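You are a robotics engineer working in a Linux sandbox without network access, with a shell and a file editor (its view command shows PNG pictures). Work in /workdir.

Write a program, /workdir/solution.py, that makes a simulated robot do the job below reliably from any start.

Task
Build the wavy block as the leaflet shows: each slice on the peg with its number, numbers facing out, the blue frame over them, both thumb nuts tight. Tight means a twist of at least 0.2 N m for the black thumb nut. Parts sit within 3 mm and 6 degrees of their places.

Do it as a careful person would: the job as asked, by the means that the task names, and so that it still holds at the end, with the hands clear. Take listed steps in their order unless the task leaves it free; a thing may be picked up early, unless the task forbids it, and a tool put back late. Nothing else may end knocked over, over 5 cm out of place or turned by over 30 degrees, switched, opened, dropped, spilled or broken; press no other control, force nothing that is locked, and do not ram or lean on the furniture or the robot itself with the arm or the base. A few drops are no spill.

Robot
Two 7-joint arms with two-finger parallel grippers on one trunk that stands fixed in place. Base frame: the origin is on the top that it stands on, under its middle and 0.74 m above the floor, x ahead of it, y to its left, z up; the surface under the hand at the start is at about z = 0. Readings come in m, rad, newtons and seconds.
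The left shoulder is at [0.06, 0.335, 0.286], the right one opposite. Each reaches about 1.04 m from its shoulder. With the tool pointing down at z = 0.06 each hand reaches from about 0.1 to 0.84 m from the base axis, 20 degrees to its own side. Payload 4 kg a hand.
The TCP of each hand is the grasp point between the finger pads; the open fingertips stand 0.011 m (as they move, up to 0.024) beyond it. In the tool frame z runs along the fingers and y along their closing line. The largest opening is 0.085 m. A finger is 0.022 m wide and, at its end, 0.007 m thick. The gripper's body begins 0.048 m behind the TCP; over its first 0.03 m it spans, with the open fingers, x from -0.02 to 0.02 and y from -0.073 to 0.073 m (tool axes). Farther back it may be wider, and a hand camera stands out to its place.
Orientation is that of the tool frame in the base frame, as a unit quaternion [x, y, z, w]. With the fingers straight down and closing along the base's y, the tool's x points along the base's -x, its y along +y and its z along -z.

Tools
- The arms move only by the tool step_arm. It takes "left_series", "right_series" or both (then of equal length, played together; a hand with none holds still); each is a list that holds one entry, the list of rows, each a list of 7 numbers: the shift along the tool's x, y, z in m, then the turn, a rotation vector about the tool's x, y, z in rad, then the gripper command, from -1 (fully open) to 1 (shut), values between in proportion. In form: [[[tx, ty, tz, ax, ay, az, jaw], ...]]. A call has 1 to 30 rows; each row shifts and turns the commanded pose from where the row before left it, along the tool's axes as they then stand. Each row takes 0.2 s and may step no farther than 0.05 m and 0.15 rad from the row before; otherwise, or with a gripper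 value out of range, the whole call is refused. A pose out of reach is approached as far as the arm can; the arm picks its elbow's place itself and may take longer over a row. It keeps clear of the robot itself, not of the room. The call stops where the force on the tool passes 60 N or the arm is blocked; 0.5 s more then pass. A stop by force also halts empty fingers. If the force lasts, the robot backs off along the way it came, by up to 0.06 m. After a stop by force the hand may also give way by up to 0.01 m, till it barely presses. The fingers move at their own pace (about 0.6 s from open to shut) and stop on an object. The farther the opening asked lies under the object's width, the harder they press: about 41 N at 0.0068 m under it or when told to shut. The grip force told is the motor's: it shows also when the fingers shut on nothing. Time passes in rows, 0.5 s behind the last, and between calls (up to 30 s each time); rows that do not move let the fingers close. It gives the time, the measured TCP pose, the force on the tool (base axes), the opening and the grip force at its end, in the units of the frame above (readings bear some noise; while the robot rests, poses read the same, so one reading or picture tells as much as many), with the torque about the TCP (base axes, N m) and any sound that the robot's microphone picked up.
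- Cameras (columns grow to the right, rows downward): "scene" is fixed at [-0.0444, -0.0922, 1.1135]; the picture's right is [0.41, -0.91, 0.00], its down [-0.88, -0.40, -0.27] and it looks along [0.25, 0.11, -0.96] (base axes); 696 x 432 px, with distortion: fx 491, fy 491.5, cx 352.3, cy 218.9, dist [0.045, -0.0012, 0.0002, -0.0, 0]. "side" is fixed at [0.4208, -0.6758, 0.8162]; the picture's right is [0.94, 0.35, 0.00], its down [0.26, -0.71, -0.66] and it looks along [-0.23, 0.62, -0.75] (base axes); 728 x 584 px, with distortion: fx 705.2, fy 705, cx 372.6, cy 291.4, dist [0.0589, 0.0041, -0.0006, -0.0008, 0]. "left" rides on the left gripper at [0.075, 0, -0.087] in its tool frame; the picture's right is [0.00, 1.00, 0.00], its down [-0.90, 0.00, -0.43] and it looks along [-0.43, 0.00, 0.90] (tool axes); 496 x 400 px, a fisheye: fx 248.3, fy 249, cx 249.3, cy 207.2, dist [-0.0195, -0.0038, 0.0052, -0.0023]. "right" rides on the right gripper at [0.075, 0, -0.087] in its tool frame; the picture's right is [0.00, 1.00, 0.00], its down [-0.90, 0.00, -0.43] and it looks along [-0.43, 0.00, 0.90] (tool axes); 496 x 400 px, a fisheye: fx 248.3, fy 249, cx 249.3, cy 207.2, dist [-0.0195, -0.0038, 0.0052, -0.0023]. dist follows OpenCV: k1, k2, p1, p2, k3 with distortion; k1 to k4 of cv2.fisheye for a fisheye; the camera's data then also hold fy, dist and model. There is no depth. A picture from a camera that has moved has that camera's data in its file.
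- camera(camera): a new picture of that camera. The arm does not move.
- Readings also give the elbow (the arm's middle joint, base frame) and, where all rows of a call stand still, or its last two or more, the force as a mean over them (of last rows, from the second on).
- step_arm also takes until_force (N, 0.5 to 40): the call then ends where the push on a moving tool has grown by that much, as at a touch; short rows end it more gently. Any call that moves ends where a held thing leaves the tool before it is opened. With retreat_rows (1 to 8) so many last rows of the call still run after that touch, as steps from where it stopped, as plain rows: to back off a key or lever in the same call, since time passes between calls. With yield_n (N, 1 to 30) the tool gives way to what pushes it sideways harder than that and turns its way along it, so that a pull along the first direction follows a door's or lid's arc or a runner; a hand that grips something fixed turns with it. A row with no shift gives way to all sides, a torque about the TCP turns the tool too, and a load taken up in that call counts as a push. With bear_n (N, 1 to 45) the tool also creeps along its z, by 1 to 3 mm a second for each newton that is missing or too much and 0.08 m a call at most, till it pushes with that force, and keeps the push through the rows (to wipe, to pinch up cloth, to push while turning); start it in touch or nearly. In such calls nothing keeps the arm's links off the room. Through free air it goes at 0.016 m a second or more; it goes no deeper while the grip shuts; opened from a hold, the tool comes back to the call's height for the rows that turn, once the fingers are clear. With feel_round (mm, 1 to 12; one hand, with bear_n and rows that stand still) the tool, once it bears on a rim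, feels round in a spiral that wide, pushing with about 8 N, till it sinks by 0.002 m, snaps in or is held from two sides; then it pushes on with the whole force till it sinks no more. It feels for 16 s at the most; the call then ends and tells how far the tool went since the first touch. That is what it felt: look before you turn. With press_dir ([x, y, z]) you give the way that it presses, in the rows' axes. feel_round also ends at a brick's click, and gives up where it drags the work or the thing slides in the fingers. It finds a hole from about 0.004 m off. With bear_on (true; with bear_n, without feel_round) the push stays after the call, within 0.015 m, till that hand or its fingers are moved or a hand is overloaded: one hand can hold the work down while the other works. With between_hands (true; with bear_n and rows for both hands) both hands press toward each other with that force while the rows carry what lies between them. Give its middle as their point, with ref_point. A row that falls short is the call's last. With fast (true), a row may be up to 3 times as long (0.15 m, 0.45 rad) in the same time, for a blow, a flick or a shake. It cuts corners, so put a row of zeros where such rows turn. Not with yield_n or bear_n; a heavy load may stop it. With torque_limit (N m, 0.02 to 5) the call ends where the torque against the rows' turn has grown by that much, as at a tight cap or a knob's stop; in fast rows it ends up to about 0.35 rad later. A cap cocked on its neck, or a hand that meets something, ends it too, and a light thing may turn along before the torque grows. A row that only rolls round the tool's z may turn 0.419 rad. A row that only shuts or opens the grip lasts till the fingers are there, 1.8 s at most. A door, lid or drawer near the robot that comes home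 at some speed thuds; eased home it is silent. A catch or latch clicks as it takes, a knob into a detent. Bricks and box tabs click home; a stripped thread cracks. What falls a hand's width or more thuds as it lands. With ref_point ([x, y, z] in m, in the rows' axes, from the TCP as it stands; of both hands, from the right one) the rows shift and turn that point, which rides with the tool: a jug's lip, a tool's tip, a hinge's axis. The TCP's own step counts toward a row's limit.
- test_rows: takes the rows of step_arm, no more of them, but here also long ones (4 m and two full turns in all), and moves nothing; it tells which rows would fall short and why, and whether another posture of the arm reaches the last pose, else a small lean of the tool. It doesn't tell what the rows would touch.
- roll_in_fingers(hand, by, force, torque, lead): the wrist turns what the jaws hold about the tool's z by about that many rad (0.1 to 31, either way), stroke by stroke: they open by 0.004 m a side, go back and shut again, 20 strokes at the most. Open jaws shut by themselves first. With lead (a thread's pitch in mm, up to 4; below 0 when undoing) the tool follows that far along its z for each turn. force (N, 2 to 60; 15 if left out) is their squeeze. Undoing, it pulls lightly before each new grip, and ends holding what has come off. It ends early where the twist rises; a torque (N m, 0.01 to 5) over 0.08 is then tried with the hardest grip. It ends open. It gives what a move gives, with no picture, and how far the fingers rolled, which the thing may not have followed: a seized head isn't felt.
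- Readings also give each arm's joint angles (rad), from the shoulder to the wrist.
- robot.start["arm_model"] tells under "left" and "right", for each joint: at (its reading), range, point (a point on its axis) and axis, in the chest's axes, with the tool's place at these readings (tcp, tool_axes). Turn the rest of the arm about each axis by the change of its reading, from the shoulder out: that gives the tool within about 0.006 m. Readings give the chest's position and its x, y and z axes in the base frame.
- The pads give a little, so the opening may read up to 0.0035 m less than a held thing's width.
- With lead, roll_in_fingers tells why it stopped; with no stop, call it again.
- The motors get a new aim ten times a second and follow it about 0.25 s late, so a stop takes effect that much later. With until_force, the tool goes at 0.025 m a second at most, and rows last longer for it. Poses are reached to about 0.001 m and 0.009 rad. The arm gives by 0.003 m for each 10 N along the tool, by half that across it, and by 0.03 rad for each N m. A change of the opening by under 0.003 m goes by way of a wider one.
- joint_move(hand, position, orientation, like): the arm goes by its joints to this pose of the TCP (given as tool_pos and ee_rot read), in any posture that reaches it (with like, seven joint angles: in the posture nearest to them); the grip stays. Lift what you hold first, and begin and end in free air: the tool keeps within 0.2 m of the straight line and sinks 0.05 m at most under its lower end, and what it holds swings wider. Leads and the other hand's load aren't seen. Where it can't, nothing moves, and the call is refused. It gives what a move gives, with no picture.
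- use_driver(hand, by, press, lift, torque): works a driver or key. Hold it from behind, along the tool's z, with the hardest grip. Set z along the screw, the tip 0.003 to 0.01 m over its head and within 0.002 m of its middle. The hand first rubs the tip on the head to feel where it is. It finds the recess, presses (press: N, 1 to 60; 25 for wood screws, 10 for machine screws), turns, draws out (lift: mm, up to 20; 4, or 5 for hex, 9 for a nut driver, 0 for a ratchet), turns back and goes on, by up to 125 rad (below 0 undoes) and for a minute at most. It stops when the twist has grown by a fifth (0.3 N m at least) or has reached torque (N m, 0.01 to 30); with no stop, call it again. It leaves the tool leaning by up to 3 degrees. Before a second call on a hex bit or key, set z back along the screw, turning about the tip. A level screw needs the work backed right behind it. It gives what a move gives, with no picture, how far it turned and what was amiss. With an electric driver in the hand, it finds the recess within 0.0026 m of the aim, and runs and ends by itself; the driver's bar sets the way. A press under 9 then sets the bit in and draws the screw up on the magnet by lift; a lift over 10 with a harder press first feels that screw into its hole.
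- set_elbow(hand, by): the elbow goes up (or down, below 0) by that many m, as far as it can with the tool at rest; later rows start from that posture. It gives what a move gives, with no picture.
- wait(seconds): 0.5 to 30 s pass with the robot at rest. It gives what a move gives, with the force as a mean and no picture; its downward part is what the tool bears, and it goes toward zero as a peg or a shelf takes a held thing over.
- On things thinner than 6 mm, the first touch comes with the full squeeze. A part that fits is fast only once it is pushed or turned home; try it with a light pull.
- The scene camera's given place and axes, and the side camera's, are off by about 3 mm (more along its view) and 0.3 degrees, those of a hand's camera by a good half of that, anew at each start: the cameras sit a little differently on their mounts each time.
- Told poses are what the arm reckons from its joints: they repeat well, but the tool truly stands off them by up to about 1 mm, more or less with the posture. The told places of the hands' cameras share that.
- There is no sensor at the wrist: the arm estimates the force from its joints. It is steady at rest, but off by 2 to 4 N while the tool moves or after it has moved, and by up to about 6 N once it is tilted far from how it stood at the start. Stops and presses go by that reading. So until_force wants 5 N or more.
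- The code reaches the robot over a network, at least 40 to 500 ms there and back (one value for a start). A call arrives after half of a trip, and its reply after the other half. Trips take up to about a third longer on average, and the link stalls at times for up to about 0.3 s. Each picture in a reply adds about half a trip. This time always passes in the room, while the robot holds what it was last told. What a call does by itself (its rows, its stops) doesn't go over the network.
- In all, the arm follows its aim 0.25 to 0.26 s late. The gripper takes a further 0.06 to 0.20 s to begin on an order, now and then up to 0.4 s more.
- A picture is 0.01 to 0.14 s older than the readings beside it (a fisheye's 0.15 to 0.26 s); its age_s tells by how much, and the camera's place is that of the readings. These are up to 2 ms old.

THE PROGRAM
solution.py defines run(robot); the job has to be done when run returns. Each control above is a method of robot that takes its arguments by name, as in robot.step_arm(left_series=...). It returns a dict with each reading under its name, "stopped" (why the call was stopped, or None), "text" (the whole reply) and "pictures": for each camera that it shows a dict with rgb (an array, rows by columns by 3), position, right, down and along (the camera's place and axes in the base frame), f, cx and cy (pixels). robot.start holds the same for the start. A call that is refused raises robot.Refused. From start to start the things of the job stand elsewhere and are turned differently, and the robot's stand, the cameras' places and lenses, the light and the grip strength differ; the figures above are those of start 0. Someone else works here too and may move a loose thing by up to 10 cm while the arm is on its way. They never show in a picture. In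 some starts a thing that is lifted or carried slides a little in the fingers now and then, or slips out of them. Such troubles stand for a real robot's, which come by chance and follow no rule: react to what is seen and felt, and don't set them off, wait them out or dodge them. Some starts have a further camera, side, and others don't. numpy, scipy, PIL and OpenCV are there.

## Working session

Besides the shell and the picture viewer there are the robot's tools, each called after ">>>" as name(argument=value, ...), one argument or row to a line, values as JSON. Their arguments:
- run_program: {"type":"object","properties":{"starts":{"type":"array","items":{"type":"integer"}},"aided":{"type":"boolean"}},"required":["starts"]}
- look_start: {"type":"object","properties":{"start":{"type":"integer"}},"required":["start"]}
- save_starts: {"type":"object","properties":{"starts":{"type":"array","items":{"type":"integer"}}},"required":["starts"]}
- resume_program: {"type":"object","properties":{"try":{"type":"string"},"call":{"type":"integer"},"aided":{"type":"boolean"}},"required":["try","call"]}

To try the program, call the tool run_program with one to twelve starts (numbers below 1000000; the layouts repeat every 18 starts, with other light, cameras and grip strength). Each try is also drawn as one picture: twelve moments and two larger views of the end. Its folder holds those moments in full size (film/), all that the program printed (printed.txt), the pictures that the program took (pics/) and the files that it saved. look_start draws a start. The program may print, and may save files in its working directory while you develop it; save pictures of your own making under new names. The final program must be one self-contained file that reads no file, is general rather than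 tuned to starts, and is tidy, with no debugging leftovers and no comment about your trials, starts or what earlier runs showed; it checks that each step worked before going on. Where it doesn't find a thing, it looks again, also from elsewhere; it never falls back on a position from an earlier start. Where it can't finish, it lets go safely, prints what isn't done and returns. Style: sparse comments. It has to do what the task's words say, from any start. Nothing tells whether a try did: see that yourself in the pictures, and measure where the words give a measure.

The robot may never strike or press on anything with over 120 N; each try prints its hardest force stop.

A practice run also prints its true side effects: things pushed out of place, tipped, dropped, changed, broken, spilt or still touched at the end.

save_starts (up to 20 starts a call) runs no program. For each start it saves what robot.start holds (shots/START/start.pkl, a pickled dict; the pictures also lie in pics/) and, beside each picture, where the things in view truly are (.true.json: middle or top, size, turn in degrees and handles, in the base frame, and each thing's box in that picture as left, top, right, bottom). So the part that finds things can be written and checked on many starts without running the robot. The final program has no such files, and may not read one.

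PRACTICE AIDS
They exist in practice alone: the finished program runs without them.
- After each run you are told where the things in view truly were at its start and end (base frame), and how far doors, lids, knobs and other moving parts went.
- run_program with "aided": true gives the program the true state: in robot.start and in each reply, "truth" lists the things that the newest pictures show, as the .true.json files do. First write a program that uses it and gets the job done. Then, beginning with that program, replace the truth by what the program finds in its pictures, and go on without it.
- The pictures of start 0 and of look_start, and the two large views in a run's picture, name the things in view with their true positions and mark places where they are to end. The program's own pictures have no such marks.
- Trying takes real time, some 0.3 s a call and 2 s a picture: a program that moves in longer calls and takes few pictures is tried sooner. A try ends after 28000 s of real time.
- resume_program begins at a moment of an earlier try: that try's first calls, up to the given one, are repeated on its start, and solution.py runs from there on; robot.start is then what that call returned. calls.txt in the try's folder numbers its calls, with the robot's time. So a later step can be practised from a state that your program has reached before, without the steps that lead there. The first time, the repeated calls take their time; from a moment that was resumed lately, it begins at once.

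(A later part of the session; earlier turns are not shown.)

```bash
cd /workdir; cat src/f_scene.py src/f_tumbled.py
```

```text
# ---------------------------------------------------------------- what stands where

def steps(count, span=2 * np.pi):
    return np.arange(count) * span / count


WANTED = {"plate": 1, "leaflet": 1, "frame": 1, "nut": 2, "slice": 8}
FIXED = ("plate", "leaflet")
# For each kind: the shapes to look for, each with the way that it stands and the turns to try.
SOUGHT = {"plate": [(PLATE, pose(Z * PLATE_TOP * MM), steps(18, np.pi))],
          "leaflet": [(LEAFLET, LEAFLET_LEAN, -np.pi / 2 + 0.08 * np.arange(-8, 9))],
          "frame": [(FRAME, np.eye(4), steps(72))],
          "slice": [(SLICES[number], np.eye(4), steps(12, np.pi)) for number in (2, 7, 5)],
          "nut": [(NUT, np.eye(4), [0])]}

CELL, CELLS = 0.02, 160


def cell(points):
    return tuple(np.moveaxis(np.clip(np.round(points[..., :2] / CELL).astype(int) + CELLS // 2, 0, CELLS - 1), -1, 0))


class Thing:
    def __init__(self, kind, shape, T):
        self.kind, self.shape, self.T = kind, shape, T
        self.blur = np.inf
        self.hand = self.grip = self.hold = self.home = self.number = None
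        self.votes = np.zeros((len(SLICES), 2))

    @property
    def middle(self):
        return apply(self.T, self.shape.middle)

    @property
    def loose(self):
        return self.kind not in FIXED and self.hand is None and self.home is None

    @property
    def astray(self):
        return self.loose and not (upright(self.T) and self.T[2, 3] < 0.004)


class Scene:
    def __init__(self):
        self.things = []
        self.table = np.array([(0.0, -0.3), (0.4, 0.3)])
        self.bare = np.zeros((CELLS, CELLS), bool)
        self.fallen, self.last_seen, self.vacated = [], None, []

    def of(self, kind):
        return [thing for thing in self.things if thing.kind == kind]

    def others(self, *skip):
        return [(thing.shape, thing.T) for thing in self.things if thing not in skip]

    def missing(self):
        return [kind for kind, count in WANTED.items() if len(self.of(kind)) < count]

    def review(self, picture, focus=None):
        """Follows the known things in a new picture and drops those that are gone."""
        self.measure_table(picture)
        for thing in sorted(self.things, key=lambda t: np.linalg.norm(t.middle - picture.eye)):
            if thing.hand is None and thing.home is None:
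                self.follow(thing, picture, thing is focus)

    def see(self, picture, focus=None):
        self.review(picture, focus)
        for kind in SOUGHT:
            if kind not in FIXED or len(self.of(kind)) < WANTED[kind]:
                self.discover(kind, picture)
        self.number_slices()

    def measure_table(self, picture):
        green = (picture.colours["table"] > 0.5) & (picture.rgb[..., 1] > 50) & (picture.past_robot > 0)
        rows, columns = np.nonzero(cv2.erode(green.astype(np.uint8), np.ones((7, 7)))[::4, ::4])
        points = picture.on_level(4 * np.c_[columns, rows], 0)
        points = points[np.linalg.norm(points - picture.eye, axis=1) < 2.5 * picture.eye[2], :2]
        if len(points) > 200:
            low, high = np.percentile(points, [0.1, 99.9], axis=0)
            self.table = np.array([np.minimum(low, self.table[0]), np.maximum(high, self.table[1])])
            self.bare[cell(points)] = True

    def bare_near(self, points):
        """Whether the points lie over table that has been seen, or over a small gap in it."""
        return ndimage.binary_closing(self.bare, np.ones((7, 7)))[cell(points)].all()

    def examine(self, thing, search):
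        """The best pose near the known one, with its support; for a slice also a score for each number and direction."""
        picture, choices = search.picture, np.full(thing.votes.shape, -1.0)
        shapes = {0: thing.shape} if thing.kind != "slice" else {n - 1: SLICES[n] for n in self.open_numbers()}
        results = {}
        for i, shape in shapes.items():
            rough = polish(shape, thing.T, [search], (1, 1, 0, 0, 0, shape is not NUT))
            for flipped in range(2 if thing.kind in ("slice", "plate") else 1):
                T, edges, _ = fit(shape, rough @ HALF_TURN if flipped else rough, [picture], spread_for(shape, rough),
                                  (4, 2.5, 1.5), search.others)
                outline = search.score(shape, T)[0]
                choices[i, flipped] = edges + 0.5 * outline
                if thing.kind == "slice":
                    choices[i, flipped] += 0.5 * red_line_match(picture, shape, T)
                    T = T @ HALF_TURN if flipped else T
                results[i, flipped] = shape, T, edges, outline
        return *results[np.unravel_index(choices.argmax(), choices.shape)], choices - choices.max()

    def update(self, thing, picture, shape, T, share, choices):
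        blur = picture.pixel_size(T[:3, 3]) / share
        if choices is not None:
            thing.votes += choices * min((0.0015 / blur) ** 2, 4)
        if blur < 1.3 * thing.blur or gap(thing.T, T)[0] > 0.004 + 3 * blur:
            thing.shape, thing.T, thing.blur = shape, T, blur

    def follow(self, thing, picture, focus):
        search = Search(picture, thing.shape.colour, self.others(thing))
        outline, share = search.score(thing.shape, thing.T)
        blur = picture.pixel_size(thing.T[:3, 3]) / max(share, 0.01)
        if focus:
            thing.blur, share = np.inf, max(share, 0.5)
        elif thing.astray or share < 0.5 or outline > 0.7 and blur > 1.3 * thing.blur:
            return
        elif thing.kind in FIXED and blur > 0.9 * thing.blur:
            return
        shape, choices = thing.shape, None
        T, edges, _ = fit(shape, thing.T, [picture], spread_for(shape, thing.T), (4, 2.5, 1.5), search.others)
        outline = 1.0 if thing.astray else search.score(shape, T)[0]
        if not thing.astray and (edges < 0.7 or thing.kind == "slice" and self.doubt(thing) > 0):
            closer = self.examine(thing, search)
            if closer[2] > edges - 0.1:
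                shape, T, edges, outline, choices = closer
        if focus and shape is NUT and upright(T):
            edges += 0.1 * (find_hole(picture, T, (0.002, 0.002))[1] > 0.3)
            T = upside_down(T) if boss_shows(picture, T) else T
        if edges > least_support(thing.kind) and outline > 0.3 or edges > 0.6:
            self.update(thing, picture, shape, T, share, choices)
        elif thing.loose and (blur < 0.6 * thing.blur and share > 0.8 or focus
                              or share > 0.6 and shape is not NUT and search.bare(thing.shape, thing.T) > 0.6):
            self.forget(thing)
            self.vacated.append(thing)

    def forget(self, thing):
        self.things.remove(thing)
        self.last_seen = thing.middle

    def discover(self, kind, picture):
        """Adds the things of a kind that stand on the table; what was taken for a nut may turn out to be part of one."""
        unsure = [t for t in self.of("nut") if kind != "nut" and t.loose and t.blur > 0.001]
        search = Search(picture, SOUGHT[kind][0][0].colour, self.others(*unsure))
        guesses = []
        for shape, rest, yaws in SOUGHT[kind]:
            T, scores = search.guesses(shape, rest, yaws, self.table + [[0.01], [-0.01]])
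            guesses += [(scores[i], shape, T[i]) for i in np.argsort(-scores)[:600] if scores[i] > 0.55]
        tried = []
        for _, shape, T in sorted(guesses, key=lambda guess: -guess[0]):
            thing = Thing(kind, shape, T)
            if len(tried) > 16 or kind in FIXED and len(self.of(kind)) == WANTED[kind]:
                break
            if any(np.linalg.norm(thing.middle - place) < 5 * shape.margin for place in tried):
                continue
            if search.scores(shape, T[None], shape.margin)[0][0] < 0.5:
                continue
            tried.append(thing.middle)
            shape, thing.T, edges, outline, choices = self.examine(thing, search)
            share, free = search.score(shape, thing.T)[1], search.stands_free(shape, thing.T, picture.colours["table"])
            plain = share > 0.4 if kind in FIXED else share > 0.52 and free > 0.72
            plain &= edges > least_support(kind) + 0.1 and outline > 0.55
            if plain and self.has_room(thing, unsure) and not self.phantom(thing, picture):
                self.update(thing, picture, shape, thing.T, share, choices)
                self.things.append(thing)
                self.things = [t for t in self.things if t not in unsure or box_distance(t.middle, thing.T, shape.hull) > 0.01]
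                search = Search(picture, shape.colour, self.others(*unsure))

    def phantom(self, thing, picture):
        """Whether a thing seen from afar stands where closer looks have found none."""
        alike = [t for t in self.vacated if t.kind == thing.kind and np.linalg.norm(t.middle - thing.middle) < 0.02]
        return len(alike) > 1 and picture.pixel_size(thing.middle) > 0.0012

    def has_room(self, thing, skip=()):
        points = apply(thing.T, thing.shape.balls[:, :3])
        low = points[points[:, 2] < 0.07]
        if ((low[:, :2] < self.table[0]) | (low[:, :2] > self.table[1] + 0.02)).any() or stand_distance(points).min() < 0:
            return False
        return all(box_distance(points, T, shape.hull).min() > 0 for shape, T in self.others(thing, *skip))

    # Which slice is which

    def open_numbers(self):
        return [n for n in SLICES if not any(t.number == n and not t.loose for t in self.of("slice"))] or list(SLICES)

    def doubt(self, thing):
        """Above zero while a slice's number or direction is not yet certain."""
        votes = np.sort(thing.votes[np.array(self.open_numbers()) - 1], axis=None)
        return 0.6 - (votes[-1] - votes[-2])

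    def number_slices(self):
        slices, numbers = [t for t in self.of("slice") if t.loose], np.array(self.open_numbers())
        if not slices:
            return
        cost = np.array([t.votes.max() - t.votes.max(1)[numbers - 1] + 30 * t.blur for t in slices])
        for thing in slices:
            thing.number = None
        for i, j in zip(*linear_sum_assignment(cost)):
            thing = slices[i]
            thing.number, thing.shape = int(numbers[j]), SLICES[numbers[j]]
            if thing.votes[thing.number - 1].argmax():
                thing.T, thing.votes = thing.T @ HALF_TURN, thing.votes[:, ::-1].copy()


def spread_for(shape, T):
    return ON_TABLE * (1, 1, 1, 1, 1, 0.001 if shape is NUT and level(T) else 1)


def least_support(kind):
    return 0.25 if kind == "nut" else 0.48


def upside_down(T):
    return T @ pose(Z * NUT_HEIGHT * MM, turn(Y * np.pi))
# ---------------------------------------------------------------- things that have fallen

# For each kind: its colour, the kinds that could be taken for it or hide it, and its ways to rest, as turns in degrees.
FALLEN = {"slice": ("wood", ("slice", "leaflet"), [(0, 0, 0), (0, 90, 0), (100, 0, 0), (180, 0, 0)]),
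          "frame": ("blue", ("slice", "leaflet"), [(0, 0, 0), (0, 8, 0), (20, 0, 0), (45, 0, 0)]),
          "nut": ("other", ("slice", "leaflet", "plate", "nut"), [(0, 0, 0), (0, 180, 0), (0, 90, 0), (0, 42, 0)])}
TUMBLE = np.array([1.3, 1.3, 2, 1, 1, 1])
LEVELS = np.array([0, PLATE_TOP, PLATE_TOP + FOOT + FRAME_HEIGHT]) * MM


def resting(shape, axes):
    """The shape turned to the given axes and standing on the table at the origin."""
    return pose(-Z * (shape.points @ axes[2]).min(), axes)


class Hunt:
    """Finds a thing of one kind and one of the given shapes, however it lies and whatever it lies on."""

    def __init__(self, scene, kind, shapes):
        self.scene, self.kind, self.shapes = scene, kind, shapes
        self.colour, self.masked, turns = FALLEN[kind]
        self.rests = turn(np.radians(turns))

    def search(self, picture):
        masks = [(t.shape, t.T) for t in self.scene.things if t.kind in self.masked]
        return Search(picture, self.colour, masks + [(LABELS, self.scene.of("plate")[0].T)])

    def guesses(self, search, bounds):
        """Scores, shapes and rough poses, the best first."""
        found = []
        for shape, axes in itertools.product(self.shapes, self.rests):
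            yaws = steps(1 if shape is NUT and level(pose(axes=axes)) else 48 if shape is FRAME else 24)
            T, scores = search.guesses(shape, resting(shape, axes), yaws, bounds)
            found += [(scores[i], shape, T[i]) for i in np.argsort(-scores)[:150] if scores[i] > 0.5]
        return sorted(found, key=lambda guess: -guess[0])

    def nuts_on_plate(self, picture, bounds):
        """A nut's colour does not stand out from the plate, but its hole does."""
        found, others = [], self.scene.others()
        for x, y, z in itertools.product(np.arange(-10, 11) * 0.015, np.arange(-3.5, 4) * 0.015, LEVELS[1:] - LEVELS[1]):
            T = self.scene.of("plate")[0].T @ pose((x, y, z))
            hole = apply(T, [Z * NUT_HEIGHT * MM])
            if within(hole, bounds) and picture.pixel_size(hole) < 0.0013 and picture.shows(hole, others):
                shift, contrast = find_hole(picture, T, (0.008, 0.008))
                T = T @ pose(shift)
                disc = picture.sample(picture.colours["dull"], apply(T, 0.01 * (Z + spin(Z, steps(12)) @ X)))
                if contrast > 0.3 and disc.mean() > 0.85 and self.scene.has_room(Thing("nut", NUT, T)):
                    found.append(upside_down(T) if boss_shows(picture, T) else T)
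        return found

    def clues(self, picture):
        """Places worth a closer look, with their merits."""
        search, others, bounds = self.search(picture), self.scene.others(), self.scene.table
        ground, tried, found = 1 - picture.colours[self.colour], [], []
        for _, shape, T in self.guesses(search, bounds):
            place = apply(T, shape.middle)
            if len(tried) < 12 and all(np.linalg.norm(place - other) > 0.025 for other in tried):
                if search.stands_free(shape, T, ground) > 0.6:
                    tried.append(place)
                    T = polish(shape, T, [search], TUMBLE)
                    T, edges, _ = fit(shape, T, [picture], ANYHOW, (4, 2.5, 1.5), others)
                    outline, share = search.score(shape, T)
                    merit = (edges + outline + search.stands_free(shape, T, ground)) / 3
                    if share > 0.4 and self.scene.bare_near(apply(T, shape.middle)):
                        found.append((merit, apply(T, shape.middle)))
        for T in self.nuts_on_plate(picture, bounds) if self.kind == "nut" else []:
            T, edges, _ = fit(NUT, T, [picture], spread_for(NUT, T), (2, 1.5), others)
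            found.append((0.25 + edges, apply(T, NUT.middle)))
        return [clue for clue in found if clue[0] > 0.6]

    def locate(self, pictures, place):
        """The thing that close pictures show near the place, if there is one."""
        searches, bounds = [self.search(p) for p in pictures], place[:2] + [[-0.04], [0.04]]
        rough = []
        for search in searches:
            starts = []
            for _, shape, T in self.guesses(search, bounds):
                if len(starts) < 5 and all(other is not shape or gap(T, known)[1] > 0.5 for other, known in starts):
                    starts.append((shape, T))
            rough += [(shape, polish(shape, T, searches, TUMBLE)) for shape, T in starts]
            rough += [(NUT, T) for T in self.nuts_on_plate(search.picture, bounds)] if self.kind == "nut" else []
        rough += [(shape, T @ HALF_TURN) for shape, T in rough if self.kind == "slice"]
        best, found = 0.5, None
        for shape, T in rough:
            T, edges, merit = self.settle(shape, T, pictures)
            merit += 0.5 * np.mean([search.score(shape, T)[0] for search in searches])
            if self.kind == "slice":
                merit += 0.1 * max(red_line_match(picture, shape, T) for picture in pictures)
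            thing = Thing(self.kind, shape, T)
            if merit > best and edges > (0.5 if shape is NUT else 0.6) and self.scene.has_room(thing):
                best, found = merit, thing
                found.blur, found.dbg = pictures[0].pixel_size(thing.middle), (edges, merit)
        return found

    def settle(self, shape, T, pictures):
        """Fits the shape freely, and again as resting on a level, which is preferred: pose, support and merit."""
        others = self.scene.others()
        free, free_edges, _ = fit(shape, T, pictures, ANYHOW, others=others)
        up, middle = free[2, :3], apply(free, shape.middle)
        if shape is NUT:
            free = free @ flat(0, 0, np.arctan2(up[1], up[0]))
            up = free[2, :3]
        way = max((X, -X, Z, -Z), key=lambda way: way @ up)
        T = resting(shape, free[:3, :3] @ turn(np.cross(way, up) / np.sinc(np.arccos(min(way @ up, 1)) / np.pi)))
        shift = middle - apply(T, shape.middle)
        T = pose((*shift[:2], LEVELS[np.abs(LEVELS - shift[2]).argmin()])) @ T
        if shape is NUT and level(T):
            T = flat(*middle[:2], 0, apply(T, NUT.middle)[2] - NUT.middle[2])
            T = upside_down(T) if np.mean([boss_shows(p, T) for p in pictures]) > 0.5 else T
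        T, edges, _ = fit(shape, T, pictures, spread_for(shape, T), (3, 2, 1.5), others)
        doubt = 0.25 if shape is NUT else 0.1
        return (T, edges, edges) if edges > free_edges - doubt else (free, free_edges, free_edges - doubt)
```

```bash
cd /workdir; cat src/g_rig.py src/h_plan.py
```

```text
# ---------------------------------------------------------------- moving without touching

class Trouble(Exception):
    """A step did not go as planned."""


class Refusal(Trouble):
    """The robot would not take a command."""


class Hopeless(Exception):
    """There is no use in trying again."""


TIME_ALLOWED = 3000
SELF_MARGIN, TRAVEL_MARGIN, TRAVEL_FLOOR = 0.006, 0.012, 0.063
PARKED = [(0.1, 1.7), (-0.3, 1.9), (0.35, 1.3), (-0.6, 1.9)]
POSTURES = [(swivel, flip) for flip in (False, True) for swivel in (0.0, 0.45, -0.45, 0.9, -0.9)]


class Rig:
    """The robot, with what is known of the room around it."""

    def __init__(self, robot, scene):
        self.robot, self.scene, self.state = robot, scene, dict(robot.start)
        chest = np.array(self.state["chest position"], float)
        self.arms = {h: Arm(self.state["arm_model"][h], chest) for h in HANDS}
        self.aim = {h: self.tool(h) for h in HANDS}
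        self.opening = dict.fromkeys(HANDS, WIDEST)
        self.mount = {camera: np.eye(4) for camera in ("scene", *HANDS)}
        self.random = np.random.default_rng(0)
        self.deadline = self.state["time_s"] + TIME_ALLOWED

    def joints(self, hand):
        return np.array(self.state[hand + "_joint angles"], float)

    def tool(self, hand):
        return pose(self.state[hand + "_tool_pos"], Rotation.from_quat(self.state[hand + "_ee_rot"]).as_matrix())

    def width(self, hand):
        return float(np.clip(self.state[hand + "_gripper_width"], 0, WIDEST))

    def force(self, hand):
        return np.array(self.state[hand + "_ft_force"], float)

    def held(self, hand):
        return next((t for t in self.scene.things if t.hand == hand), None)

    def body(self, hand):
        centres, radii = self.arms[hand].balls(self.joints(hand), self.width(hand))
        return np.c_[centres[0], radii]

    # Clearance and postures

    def room_distance(self, points, skip=(), floor=0.0):
        low, high = self.scene.table + [(-0.2, -0.2), (0.0, 0.2)]
        distance = np.minimum(points[..., 2] - floor, np.minimum(points[..., :2] - low, high - points[..., :2]).min(-1))
        for thing in self.scene.things:
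            if thing.hand is None and thing not in skip:
                shape = thing.shape
                rough = box_distance(points, thing.T, np.array([[shape.low, shape.high]]))
                if len(shape.hull) > 1:
                    near = rough < 0.04
                    rough[near] = box_distance(points[near], thing.T, shape.hull)
                distance = np.minimum(distance, rough)
        return distance

    def clearance(self, hand, q, opening, load=None, skip=(), floor=0.0, other=True):
        centres, radii = self.arms[hand].balls(q, opening, load)
        points, size = centres[:, UPPER_BALLS:], radii[UPPER_BALLS:]
        distance = np.minimum(self.room_distance(points, skip, floor), stand_distance(points) - SELF_MARGIN) - size
        own = ball_distance(centres[:, ARM_BALLS:], centres[:, :UPPER_BALLS], radii[:UPPER_BALLS]) - radii[ARM_BALLS:]
        mast = rod_distance(centres[:, :UPPER_BALLS], *ROBOT_RODS[1]) - radii[:UPPER_BALLS]
        least = np.min([distance.min(1), own.min(1), mast.min(1)], axis=0)
        if other:
            body = self.body(other_hand(hand))
            least = np.minimum(least, (ball_distance(centres, body[:, :3], body[:, 3]) - radii).min(1) - 0.015)
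        return least

    def load(self, hand):
        thing = self.held(hand)
        return None if thing is None else np.c_[apply(thing.grip, thing.shape.balls[:, :3]), thing.shape.balls[:, 3]]

    def posture(self, hand, poses, openings, skip=(), margin=0.001, near=None):
        """The best joint angles for the first of these poses from which the rest follow in a straight move.

        Returns the angles and their cost, which is infinite where there are none."""
        arm, count = self.arms[hand], len(poses)
        swivel, flip = np.repeat(POSTURES, count, axis=0).T
        q, slack = arm.inverse(np.tile(poses, (len(POSTURES), 1, 1)), swivel, flip > 0)
        q, slack = q.reshape(-1, count, 7), slack.reshape(-1, count).min(1)
        good = (slack > 0.08) & (np.abs(q[..., 5]).min(1) > 0.15) & (np.ptp(q, axis=1).max(1) < 1.0)
        if not good.any():
            return None, np.inf
        q, slack = q[good], slack[good]
        room = np.min([self.clearance(hand, q.reshape(-1, 7), opening, skip=skip, other=False).reshape(-1, count)
                       for opening in openings], axis=(0, 2))
        start = self.joints(hand) if near is None else near
        cost = 0.15 * np.abs(q[:, 0] - start).max(1) + 0.6 * np.abs(q[:, 0, 2]) + 0.5 * (q[:, 0, 5] < 0)
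        cost += 5 * np.maximum(0.25 - slack, 0) + 60 * np.maximum(0.012 - room, 0) + np.where(room > margin, 0, np.inf)
        return q[cost.argmin(), 0], cost.min()

    def parking(self, hand, work):
        """Postures, the best first, in which this arm leaves room for the other one to go through the given ones."""
        busy = self.arms[other_hand(hand)]
        path = np.concatenate([np.linspace(a, b, 5) for a, b in zip([self.joints(other_hand(hand)), *work], work)])
        centres, sizes = busy.balls(path[2:], WIDEST)
        now, side = self.joints(hand), 1 if hand == "left" else -1
        stops = np.array([(side * bearing, lean, 0, bend, 0, np.pi - lean - bend, 0)
                          for bearing in np.arange(-0.3, 2.2, 0.3) for lean, bend in PARKED]) * self.arms[hand].signs
        stops[:, 6] = now[6]
        stops = np.r_[[now], stops[self.clearance(hand, stops, self.width(hand), floor=0.15) > 0.03]]
        own, radii = self.arms[hand].balls(stops, self.width(hand))
        room = ball_distance(own, centres.reshape(-1, 3), np.tile(sizes, len(centres))) - radii
        cost = 0.15 * np.abs(stops - now).max(1) + 0.1 * (np.arange(len(stops)) > 0)
        cost += 8 * (np.maximum(0.12 - room[:, :ARM_BALLS], 0).sum(1) + 3 * np.maximum(0.12 - room[:, ARM_BALLS:], 0).max(1))
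        at_work = busy.balls(work, WIDEST)[0]
        fits = (ball_distance(own, at_work.reshape(-1, 3), np.tile(sizes, len(at_work))) - radii).min(1) > 0.02
        return stops[fits][np.argsort(cost[fits])]

    def route(self, hand, goal):
        arm, start = self.arms[hand], self.joints(hand)
        opening, load = self.width(hand), self.load(hand)
        ends = self.clearance(hand, [start, goal], opening, load, floor=TRAVEL_FLOOR)

        def free(a, b):
            q = np.linspace(a, b, int(np.abs(a - b).max() / 0.04) + 3)
            margin = np.full(len(q), TRAVEL_MARGIN)
            for end, room in zip((start, goal), ends):
                margin = np.minimum(margin, room - 0.002 + 0.04 * np.abs(q - end).max(1))
            return (self.clearance(hand, q, opening, load, floor=TRAVEL_FLOOR) > margin).all()

        if free(start, goal):
            return [goal]
        tools = arm.forward([start, goal])[0]
        out, back = [], []
        for spread in (0.15, 0.3, 0.5, 0.8):
            stops = start + self.random.uniform(0, 1, (40, 1)) * (goal - start)
            stops += self.random.normal(0, spread, stops.shape)
            for q, T in zip((start, goal), tools):
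                lifts = [pose(self.random.normal(0, 0.1 * spread, 3) + Z * 0.25 * spread) @ T for _ in range(6)]
                stops = np.r_[stops, arm.inverse(lifts, q[2], q[5] < 0)[0]]
            stops = stops[arm.slack(stops) > 0.05]
            stops = stops[self.clearance(hand, stops, opening, load, floor=TRAVEL_FLOOR) > 0.025]
            for stop in sorted(stops, key=lambda s: np.linalg.norm(s - start) + np.linalg.norm(s - goal))[:25]:
                first, second = free(start, stop), free(stop, goal)
                if first and second:
                    return [stop, goal]
                out += [stop] * bool(first)
                back += [stop] * bool(second)
            for a, b in sorted(itertools.product(out, back), key=lambda pair: np.linalg.norm(pair[0] - pair[1]))[:30]:
                if free(a, b):
                    return [a, b, goal]
        raise Trouble(f"no free way for the {hand} hand")

    # Commands

    def call(self, control, **arguments):
        if self.state["time_s"] > self.deadline:
            self.deadline = np.inf
            raise Hopeless("the job takes too long")
        try:
            reply = getattr(self.robot, control)(**arguments)
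        except self.robot.Refused as refusal:
            raise Refusal(f"{control} was refused: {refusal}") from None
        self.state.update(reply)
        for thing in self.scene.things:
            if thing.hand and self.width(thing.hand) < thing.hold.width - 0.008:
                hand, thing.T = thing.hand, self.tool(thing.hand) @ thing.grip
                self.scene.forget(thing)
                self.scene.fallen.append(thing.kind)
                self.aim[hand] = self.tool(hand)
                raise Trouble(f"the {thing.kind} slipped out of the fingers")
        return reply

    def jaw(self, hand):
        return float(1 - 2 * self.opening[hand] / WIDEST)

    def settle(self, hand, aim):
        """Notes where the hand was sent, or where it is if it did not get there; tells whether it did."""
        shift, angle = gap(aim, self.tool(hand))
        arrived = not self.state["stopped"] and shift < 0.006 and angle < 0.05
        self.aim[hand] = aim if arrived else self.tool(hand)
        return arrived

    def rows(self, hand, T, count):
        start = self.aim[hand]
        shift, spin_by = (T[:3, 3] - start[:3, 3]) / count, untwist(inv(start) @ T)[3:] / count
        return [[*((start[:3, :3] @ turn(spin_by * i)).T @ shift).tolist(), *spin_by.tolist(), self.jaw(hand)]
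                for i in range(count)]

    def line(self, hand, T, step=0.03, **how):
        shift, angle = gap(self.aim[hand], T)
        count = min(30, int(max(shift / step, angle / 0.12)) + 1)
        self.call("step_arm", **{hand + "_series": [self.rows(hand, T, count)]}, **how)
        return self.settle(hand, T)

    def grip(self, hand, opening):
        self.opening[hand] = float(np.clip(opening, 0, WIDEST))
        self.call("step_arm", **{hand + "_series": [self.rows(hand, self.aim[hand], 1)]})

    def feel(self, hand):
        """Feels round for the hole and pushes the held thing in."""
        self.call("step_arm", **{hand + "_series": [self.rows(hand, self.aim[hand], 2)]}, bear_n=12, feel_round=3)
        self.aim[hand] = self.tool(hand)

    def twirl(self, hand, axis_point):
        """Turns the hand clockwise about a line along its z, as far as the wrist allows, while it bears down lightly."""
        arm = self.arms[hand]
        count = min(30, int((arm.range[6, 1] - 0.3 - self.joints(hand)[6] * arm.signs[6]) / 0.14))
        rows = [[0, 0, 0, 0, 0, 0.14, self.jaw(hand)]] * max(count, 1)
        self.call("step_arm", **{hand + "_series": [rows]}, bear_n=5, torque_limit=0.3, ref_point=axis_point.tolist())
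        self.aim[hand] = self.tool(hand)

    def roll(self, hand, torque, squeeze):
        """Screws on what is between the fingers for a while; tells the twist at which that ended, if it did."""
        stopped = self.call("roll_in_fingers", hand=hand, by=31, force=squeeze, torque=torque, lead=1.0)["stopped"] or ""
        self.aim[hand], self.opening[hand] = self.tool(hand), self.width(hand)
        slipping = re.search(r"about ([0-9.]+) N m", stopped)
        return float(slipping[1]) if slipping else torque * ("torque" in stopped)

    def swing(self, hand, q):
        """Goes to the posture in one joint move, or in halves where that would stray or is refused."""
        start = self.joints(hand)
        path = self.arms[hand].forward(np.linspace(start, q, 21))[0]
        points, T = path[:, :3, 3], path[-1]
        if (np.linalg.norm(points - np.linspace(points[0], points[-1], 21), axis=1).max() < 0.14
                and points[:, 2].min() > min(points[0, 2], points[-1, 2]) - 0.035):
            try:
                self.call("joint_move", hand=hand, position=T[:3, 3].tolist(), like=q.tolist(),
                          orientation=Rotation.from_matrix(T[:3, :3]).as_quat().tolist())
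                if not self.settle(hand, T):
                    raise Trouble(f"the {hand} arm stopped on its way: {self.state['stopped']}")
                return
            except Refusal:
                if np.abs(q - start).max() < 0.3:
                    raise
        self.swing(hand, (start + q) / 2)
        self.swing(hand, q)

    def travel(self, hand, q):
        if np.abs(q - self.joints(hand)).max() > 0.004:
            for stop in self.route(hand, q):
                self.swing(hand, stop)

    def make_room(self, hand, work):
        """Parks the other arm clear of the given postures of this one."""
        other = other_hand(hand)
        for stop in self.parking(other, work)[:4]:
            try:
                return self.travel(other, stop)
            except Trouble:
                continue
        raise Trouble(f"the {other} arm cannot make room")

    def go(self, hand, q, opening=None):
        self.make_room(hand, [q])
        if opening is not None and abs(opening - self.width(hand)) > 0.003:
            self.grip(hand, opening)
        self.travel(hand, q)

    def try_to_go(self, hand, q):
        try:
            self.go(hand, q, WIDEST)
        except Trouble:
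            return False
        return True

    def picture(self, camera):
        return self.read(camera, self.call("camera", camera=camera)["pictures"][camera])

    def read(self, camera, data):
        rods = [np.c_[np.linspace(a, b, 30), np.full(30, radius + 0.002)] for a, b, radius in ROBOT_RODS]
        bracket = np.c_[np.linspace((-0.09, 0, 0.09), (0.055, 0, 0.09), 8), np.full(8, 0.034)]
        bodies = [self.body(hand) for hand in HANDS]
        for hand, body in zip(HANDS, bodies):
            body[:, 3] += np.where((np.arange(len(body)) < ARM_BALLS) | (hand != camera), 0.014, 0.001)
        picture = Picture(data, np.concatenate([*rods, bracket, *bodies]), camera if camera in HANDS else None)
        picture.T = picture.told @ self.mount[camera]
        for thing in self.scene.things:
            if thing.hand:
                thing.T = (picture.tool if thing.hand == camera else self.tool(thing.hand)) @ thing.grip
        return picture
# ---------------------------------------------------------------- choosing a hand and a grasp

Grasp = collections.namedtuple("Grasp", "name pose width opening cost rest")
Plan = collections.namedtuple("Plan", "hand grasp goal final pick place")
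HOVER, MOST_LEAN, FINGER_WIDTH = 0.09, np.radians(62), 0.022


def grasp(tip, width, opening, yaw=0.0, lean=0.0, camera=0.0, cost=0.0, rest=np.eye(4)):
    """The fingertips' middle at the tip, closing across the yaw's direction and leaning along it."""
    tool = pose(tip, turn(Z * yaw) @ turn(Y * lean)) @ tool_down(Z * finger_reach(width), camera)
    return Grasp((width, yaw, lean, camera, *np.round(tip, 2)), tool, width, opening, cost, rest)


def over(tool, height):
    """The tool drawn back as straight upward as it can be without moving along the fingers' closing line."""
    return pose(height * unit(Z - tool[2, 1] * tool[:3, 1])) @ tool


def fitting_grasps(thing):
    """Grasps with which the thing can be brought to its place on the plate."""
    if thing.kind == "slice":
        return [grasp((0.005, 0, max(0.017, thing.shape.high[2] - 0.039)), 0.052, 0.074)]
    if thing.kind == "frame":
        return [grasp((0.02 * np.cos(yaw), 0, 0.0046), 0.0756, WIDEST, yaw) for yaw in steps(2)]
    return [grasp((0, 0, 0.003), 0.0252, 0.045, yaw) for yaw in steps(12)]


def pinches(thing):
    """Where the thing can be held: the point, the yaw, the width, the opening, how far past the point, a cost."""
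    if thing.kind == "nut":
        return [((0, 0, 0.01), yaw, 0.0252, 0.042, 0.007, 0.0) for yaw in steps(6, np.pi)]
    if thing.kind == "frame":
        rails = [((x, y, 0.007), 0, 0.0106, 0.035, 0.004, 0.2 + 8 * abs(x)) for x in (0, 0.04, -0.04) for y in (-0.0325, 0.0325)]
        return rails + [((x, 0, 0.007), 0, 0.032, 0.055, 0.004, 0.6) for x in (-0.105, 0.105)]
    point = (0, 0, max(thing.shape.high[2] - 0.027, 0.022))
    return [(point, 0, 0.052, 0.074, 0.012, 0.0), (point, np.pi / 2, 0.018, 0.042, 0.007, 0.1)]


def deepest_tip(point, axes, floors, most):
    """How far past the point, and where, the fingertips can go with their corners above the floors."""
    side, back, tips = axes[:, 0], axes[:, 2], []
    for shift in np.arange(-8, 9) * MM:
        start = point + shift * side
        room = [(start @ up - height - FINGER_WIDTH / 2 * abs(side @ up)) / max(back @ up, 1e-6) for up, height in floors]
        depth = min(most, *room)
        tips.append((depth - 0.3 * abs(shift), depth, start - depth * back))
    return max(tips, key=lambda tip: tip[0])[1:]


def carrying_grasps(thing, T):
    """Grasps of the thing at T with which it can be stood on the table, or at least turned a quarter toward that."""
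    found = [hold._replace(cost=0.3) for hold in fitting_grasps(thing) if thing.kind != "nut" and T[2, 2] > 0.5]
    for (point, yaw, width, opening, most, cost), lean in itertools.product(pinches(thing), np.radians(np.arange(-150, 151, 15))):
        axes, quarter = turn(Z * yaw) @ turn(Y * lean), np.sign(lean) * np.pi / 2 * (abs(lean) > MOST_LEAN)
        rest = resting(thing.shape, turn(-quarter * axes[:, 1]))
        leans = np.arccos(np.clip([T[2, :3] @ axes[:, 2], rest[2, :3] @ axes[:, 2]], -1, 1))
        floors = [(up, (thing.shape.points @ up).min() + 0.0015) for up in (T[2, :3], rest[2, :3])]
        over_feet = thing.kind == "slice" and yaw == 0
        if leans.max() > MOST_LEAN or abs(T[2, :3] @ axes[:, 1]) > 0.75 or over_feet and abs(lean) > 1.6:
            continue
        for limit in (most, 0.0)[:1 + (not upright(T))]:
            depth, tip = deepest_tip(np.array(point), axes, floors + [(Z, (FOOT + 2) * MM)] * over_feet, limit)
            price = cost + 0.6 * (leans ** 2).sum() + 2.5 * bool(quarter) + 40 * (most - depth)
            found += [grasp(tip, width, opening, yaw, lean, camera, price, rest) for camera in steps(2) if depth > -0.003]
    return found


class Planner:
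    def __init__(self, rig):
        self.rig, self.scene = rig, rig.scene
        self.failures = collections.Counter()

    def reach(self, hand, thing, T, hold, near=None):
        """The posture over the thing at T from which the hand can come down to the grasp, and its cost."""
        tool = T @ hold.pose
        poses = [over(tool, height) for height in (HOVER, HOVER / 2, 0)]
        q, cost = self.rig.posture(hand, poses, (hold.width, hold.opening), [thing], near=near)
        if q is not None and not level(tool):
            balls = hand_balls(hold.opening)
            points = apply(tool, balls[:, :3])
            cost += 3 * (not self.scene.bare_near(points[points[:, 2] - balls[:, 3] < TRAVEL_FLOOR + TRAVEL_MARGIN]))
        return q, cost

    def reach_place(self, hand, thing, goal, hold, near=None):
        """Like reach, for a place on the plate, where a nut needs room for the wrist to turn."""
        poses = [raised(goal @ hold.pose, height) for height in (HOVER, HOVER / 2, 0)]
        skip = [t for t in self.scene.things if t is thing or t.home is not None or t.kind == "plate"]
        q, cost = self.rig.posture(hand, poses, (hold.width,), skip, near=near)
        if thing.kind == "nut" and q is not None:
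            cost += 0.4 * abs(q[6] * self.rig.arms[hand].signs[6] + 2.3)
        return q, cost

    def goals(self, thing, homes):
        turns = {"slice": 1, "frame": 2, "nut": 12}[thing.kind]
        return [self.scene.of("plate")[0].T @ home @ flat(0, 0, yaw) for home in homes for yaw in steps(turns)]

    def feasible(self, hand, pick, place):
        return all(len(self.rig.parking(other_hand(hand), [q])) for q in (pick, place))

    def placing(self, hand, thing, homes):
        """The best goal on the plate for the thing's first fitting grasp: cost, posture and tool pose."""
        hold = fitting_grasps(thing)[0]
        options = [(*self.reach_place(hand, thing, goal, hold), goal) for goal in self.goals(thing, homes)]
        q, cost, goal = min(options, key=lambda option: option[1])
        return cost, q, goal @ hold.pose

    def direct(self, thing, T, placings):
        plans = []
        for (hand, (cost, place, tool)), hold in itertools.product(placings.items(), fitting_grasps(thing)):
            if cost < np.inf:
                pick, more = self.reach(hand, thing, T, hold)
                if more < np.inf:
                    more += 2 * self.failures[thing, hand, hold.name]
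                    plans.append((cost + more, Plan(hand, hold, tool @ inv(hold.pose), True, pick, place)))
        for cost, plan in sorted(plans, key=lambda option: option[0]):
            if self.feasible(plan.hand, plan.pick, plan.place):
                return cost, plan
        return np.inf, None

    def picks(self, thing, T, holds):
        """Cost, hand, grasp and posture for each way to take the thing at T, the cheapest first."""
        found = []
        for hand, hold in itertools.product(HANDS, holds):
            pick, cost = self.reach(hand, thing, T, hold)
            found.append((cost + hold.cost + 2 * self.failures[thing, hand, hold.name], hand, hold, pick))
        return sorted(found, key=lambda option: option[0])

    def spots(self, thing, rest):
        """Poses in which the thing rests on bare table with room round it, the handiest first."""
        bare = ndimage.binary_erosion(self.scene.bare, iterations=2)
        poses = np.array([flat(x, y, yaw) for x in np.arange(0.14, 0.56, 0.03) for yaw in steps(8)
                          for y in np.arange(*self.scene.table[:, 1], 0.03)]) @ rest
        points = thing.shape.balls[:, :3] @ poses[:, :3, :3].swapaxes(1, 2) + poses[:, None, :3, 3]
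        good = bare[cell(points)].all(1)
        poses, points = poses[good], points[good]
        room = np.minimum(self.rig.room_distance(points, [thing], -1), stand_distance(points)).min(1)
        places = poses[:, :3, 3]
        shoulder = np.min([np.linalg.norm((places - arm.shoulder)[:, :2], axis=1) for arm in self.rig.arms.values()], axis=0)
        cost = np.linalg.norm(places - thing.T[:3, 3], axis=1) + 10 * np.maximum(0.07 - room, 0)
        cost += 4 * np.maximum(0.3 - shoulder, 0) + self.rig.random.uniform(0, 0.1, len(cost))
        return poses[room > 0.025][np.argsort(cost[room > 0.025])]

    def onward(self, thing, spot, placings):
        """The cost of the next step from a spot: to the plate, or to stand the thing up."""
        if upright(spot):
            return self.direct(thing, spot, placings)[0]
        picks = self.picks(thing, spot, [hold for hold in carrying_grasps(thing, spot) if upright(hold.rest)])
        return picks[0][0] if picks else np.inf

    def setting_down(self, hand, thing, hold, placings=None, near=None):
        """The best spot for a thing held like this, and the posture over it."""
        best = np.inf, None, None
        for tried, spot in enumerate(self.spots(thing, hold.rest)[:300]):
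            place, cost = self.reach(hand, thing, spot, hold, near)
            if cost + 0.02 * tried < best[0]:
                cost += 0.02 * tried + (self.onward(thing, spot, placings) if placings else 0)
                if cost < best[0] and self.feasible(hand, place, place):
                    best = cost, spot, place
            if tried > 20 and best[1] is not None:
                break
        return best[1:]

    def plan(self, thing, homes):
        """Straight to one of the homes on the plate where that can be done, else by way of a free spot."""
        placings = {hand: self.placing(hand, thing, homes) for hand in HANDS}
        cost, plan = (np.inf, None) if thing.astray else self.direct(thing, thing.T, placings)
        if cost < 3.5:
            return plan
        for more, hand, hold, pick in self.picks(thing, thing.T, carrying_grasps(thing, thing.T))[:12]:
            if more + 2.5 < cost and self.feasible(hand, pick, pick):
                spot, place = self.setting_down(hand, thing, hold, placings, pick)
                if spot is not None:
                    return Plan(hand, hold, spot, False, pick, place)
        if plan is None:
            raise Trouble(f"neither hand can take the {thing.kind}")
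        return plan
```

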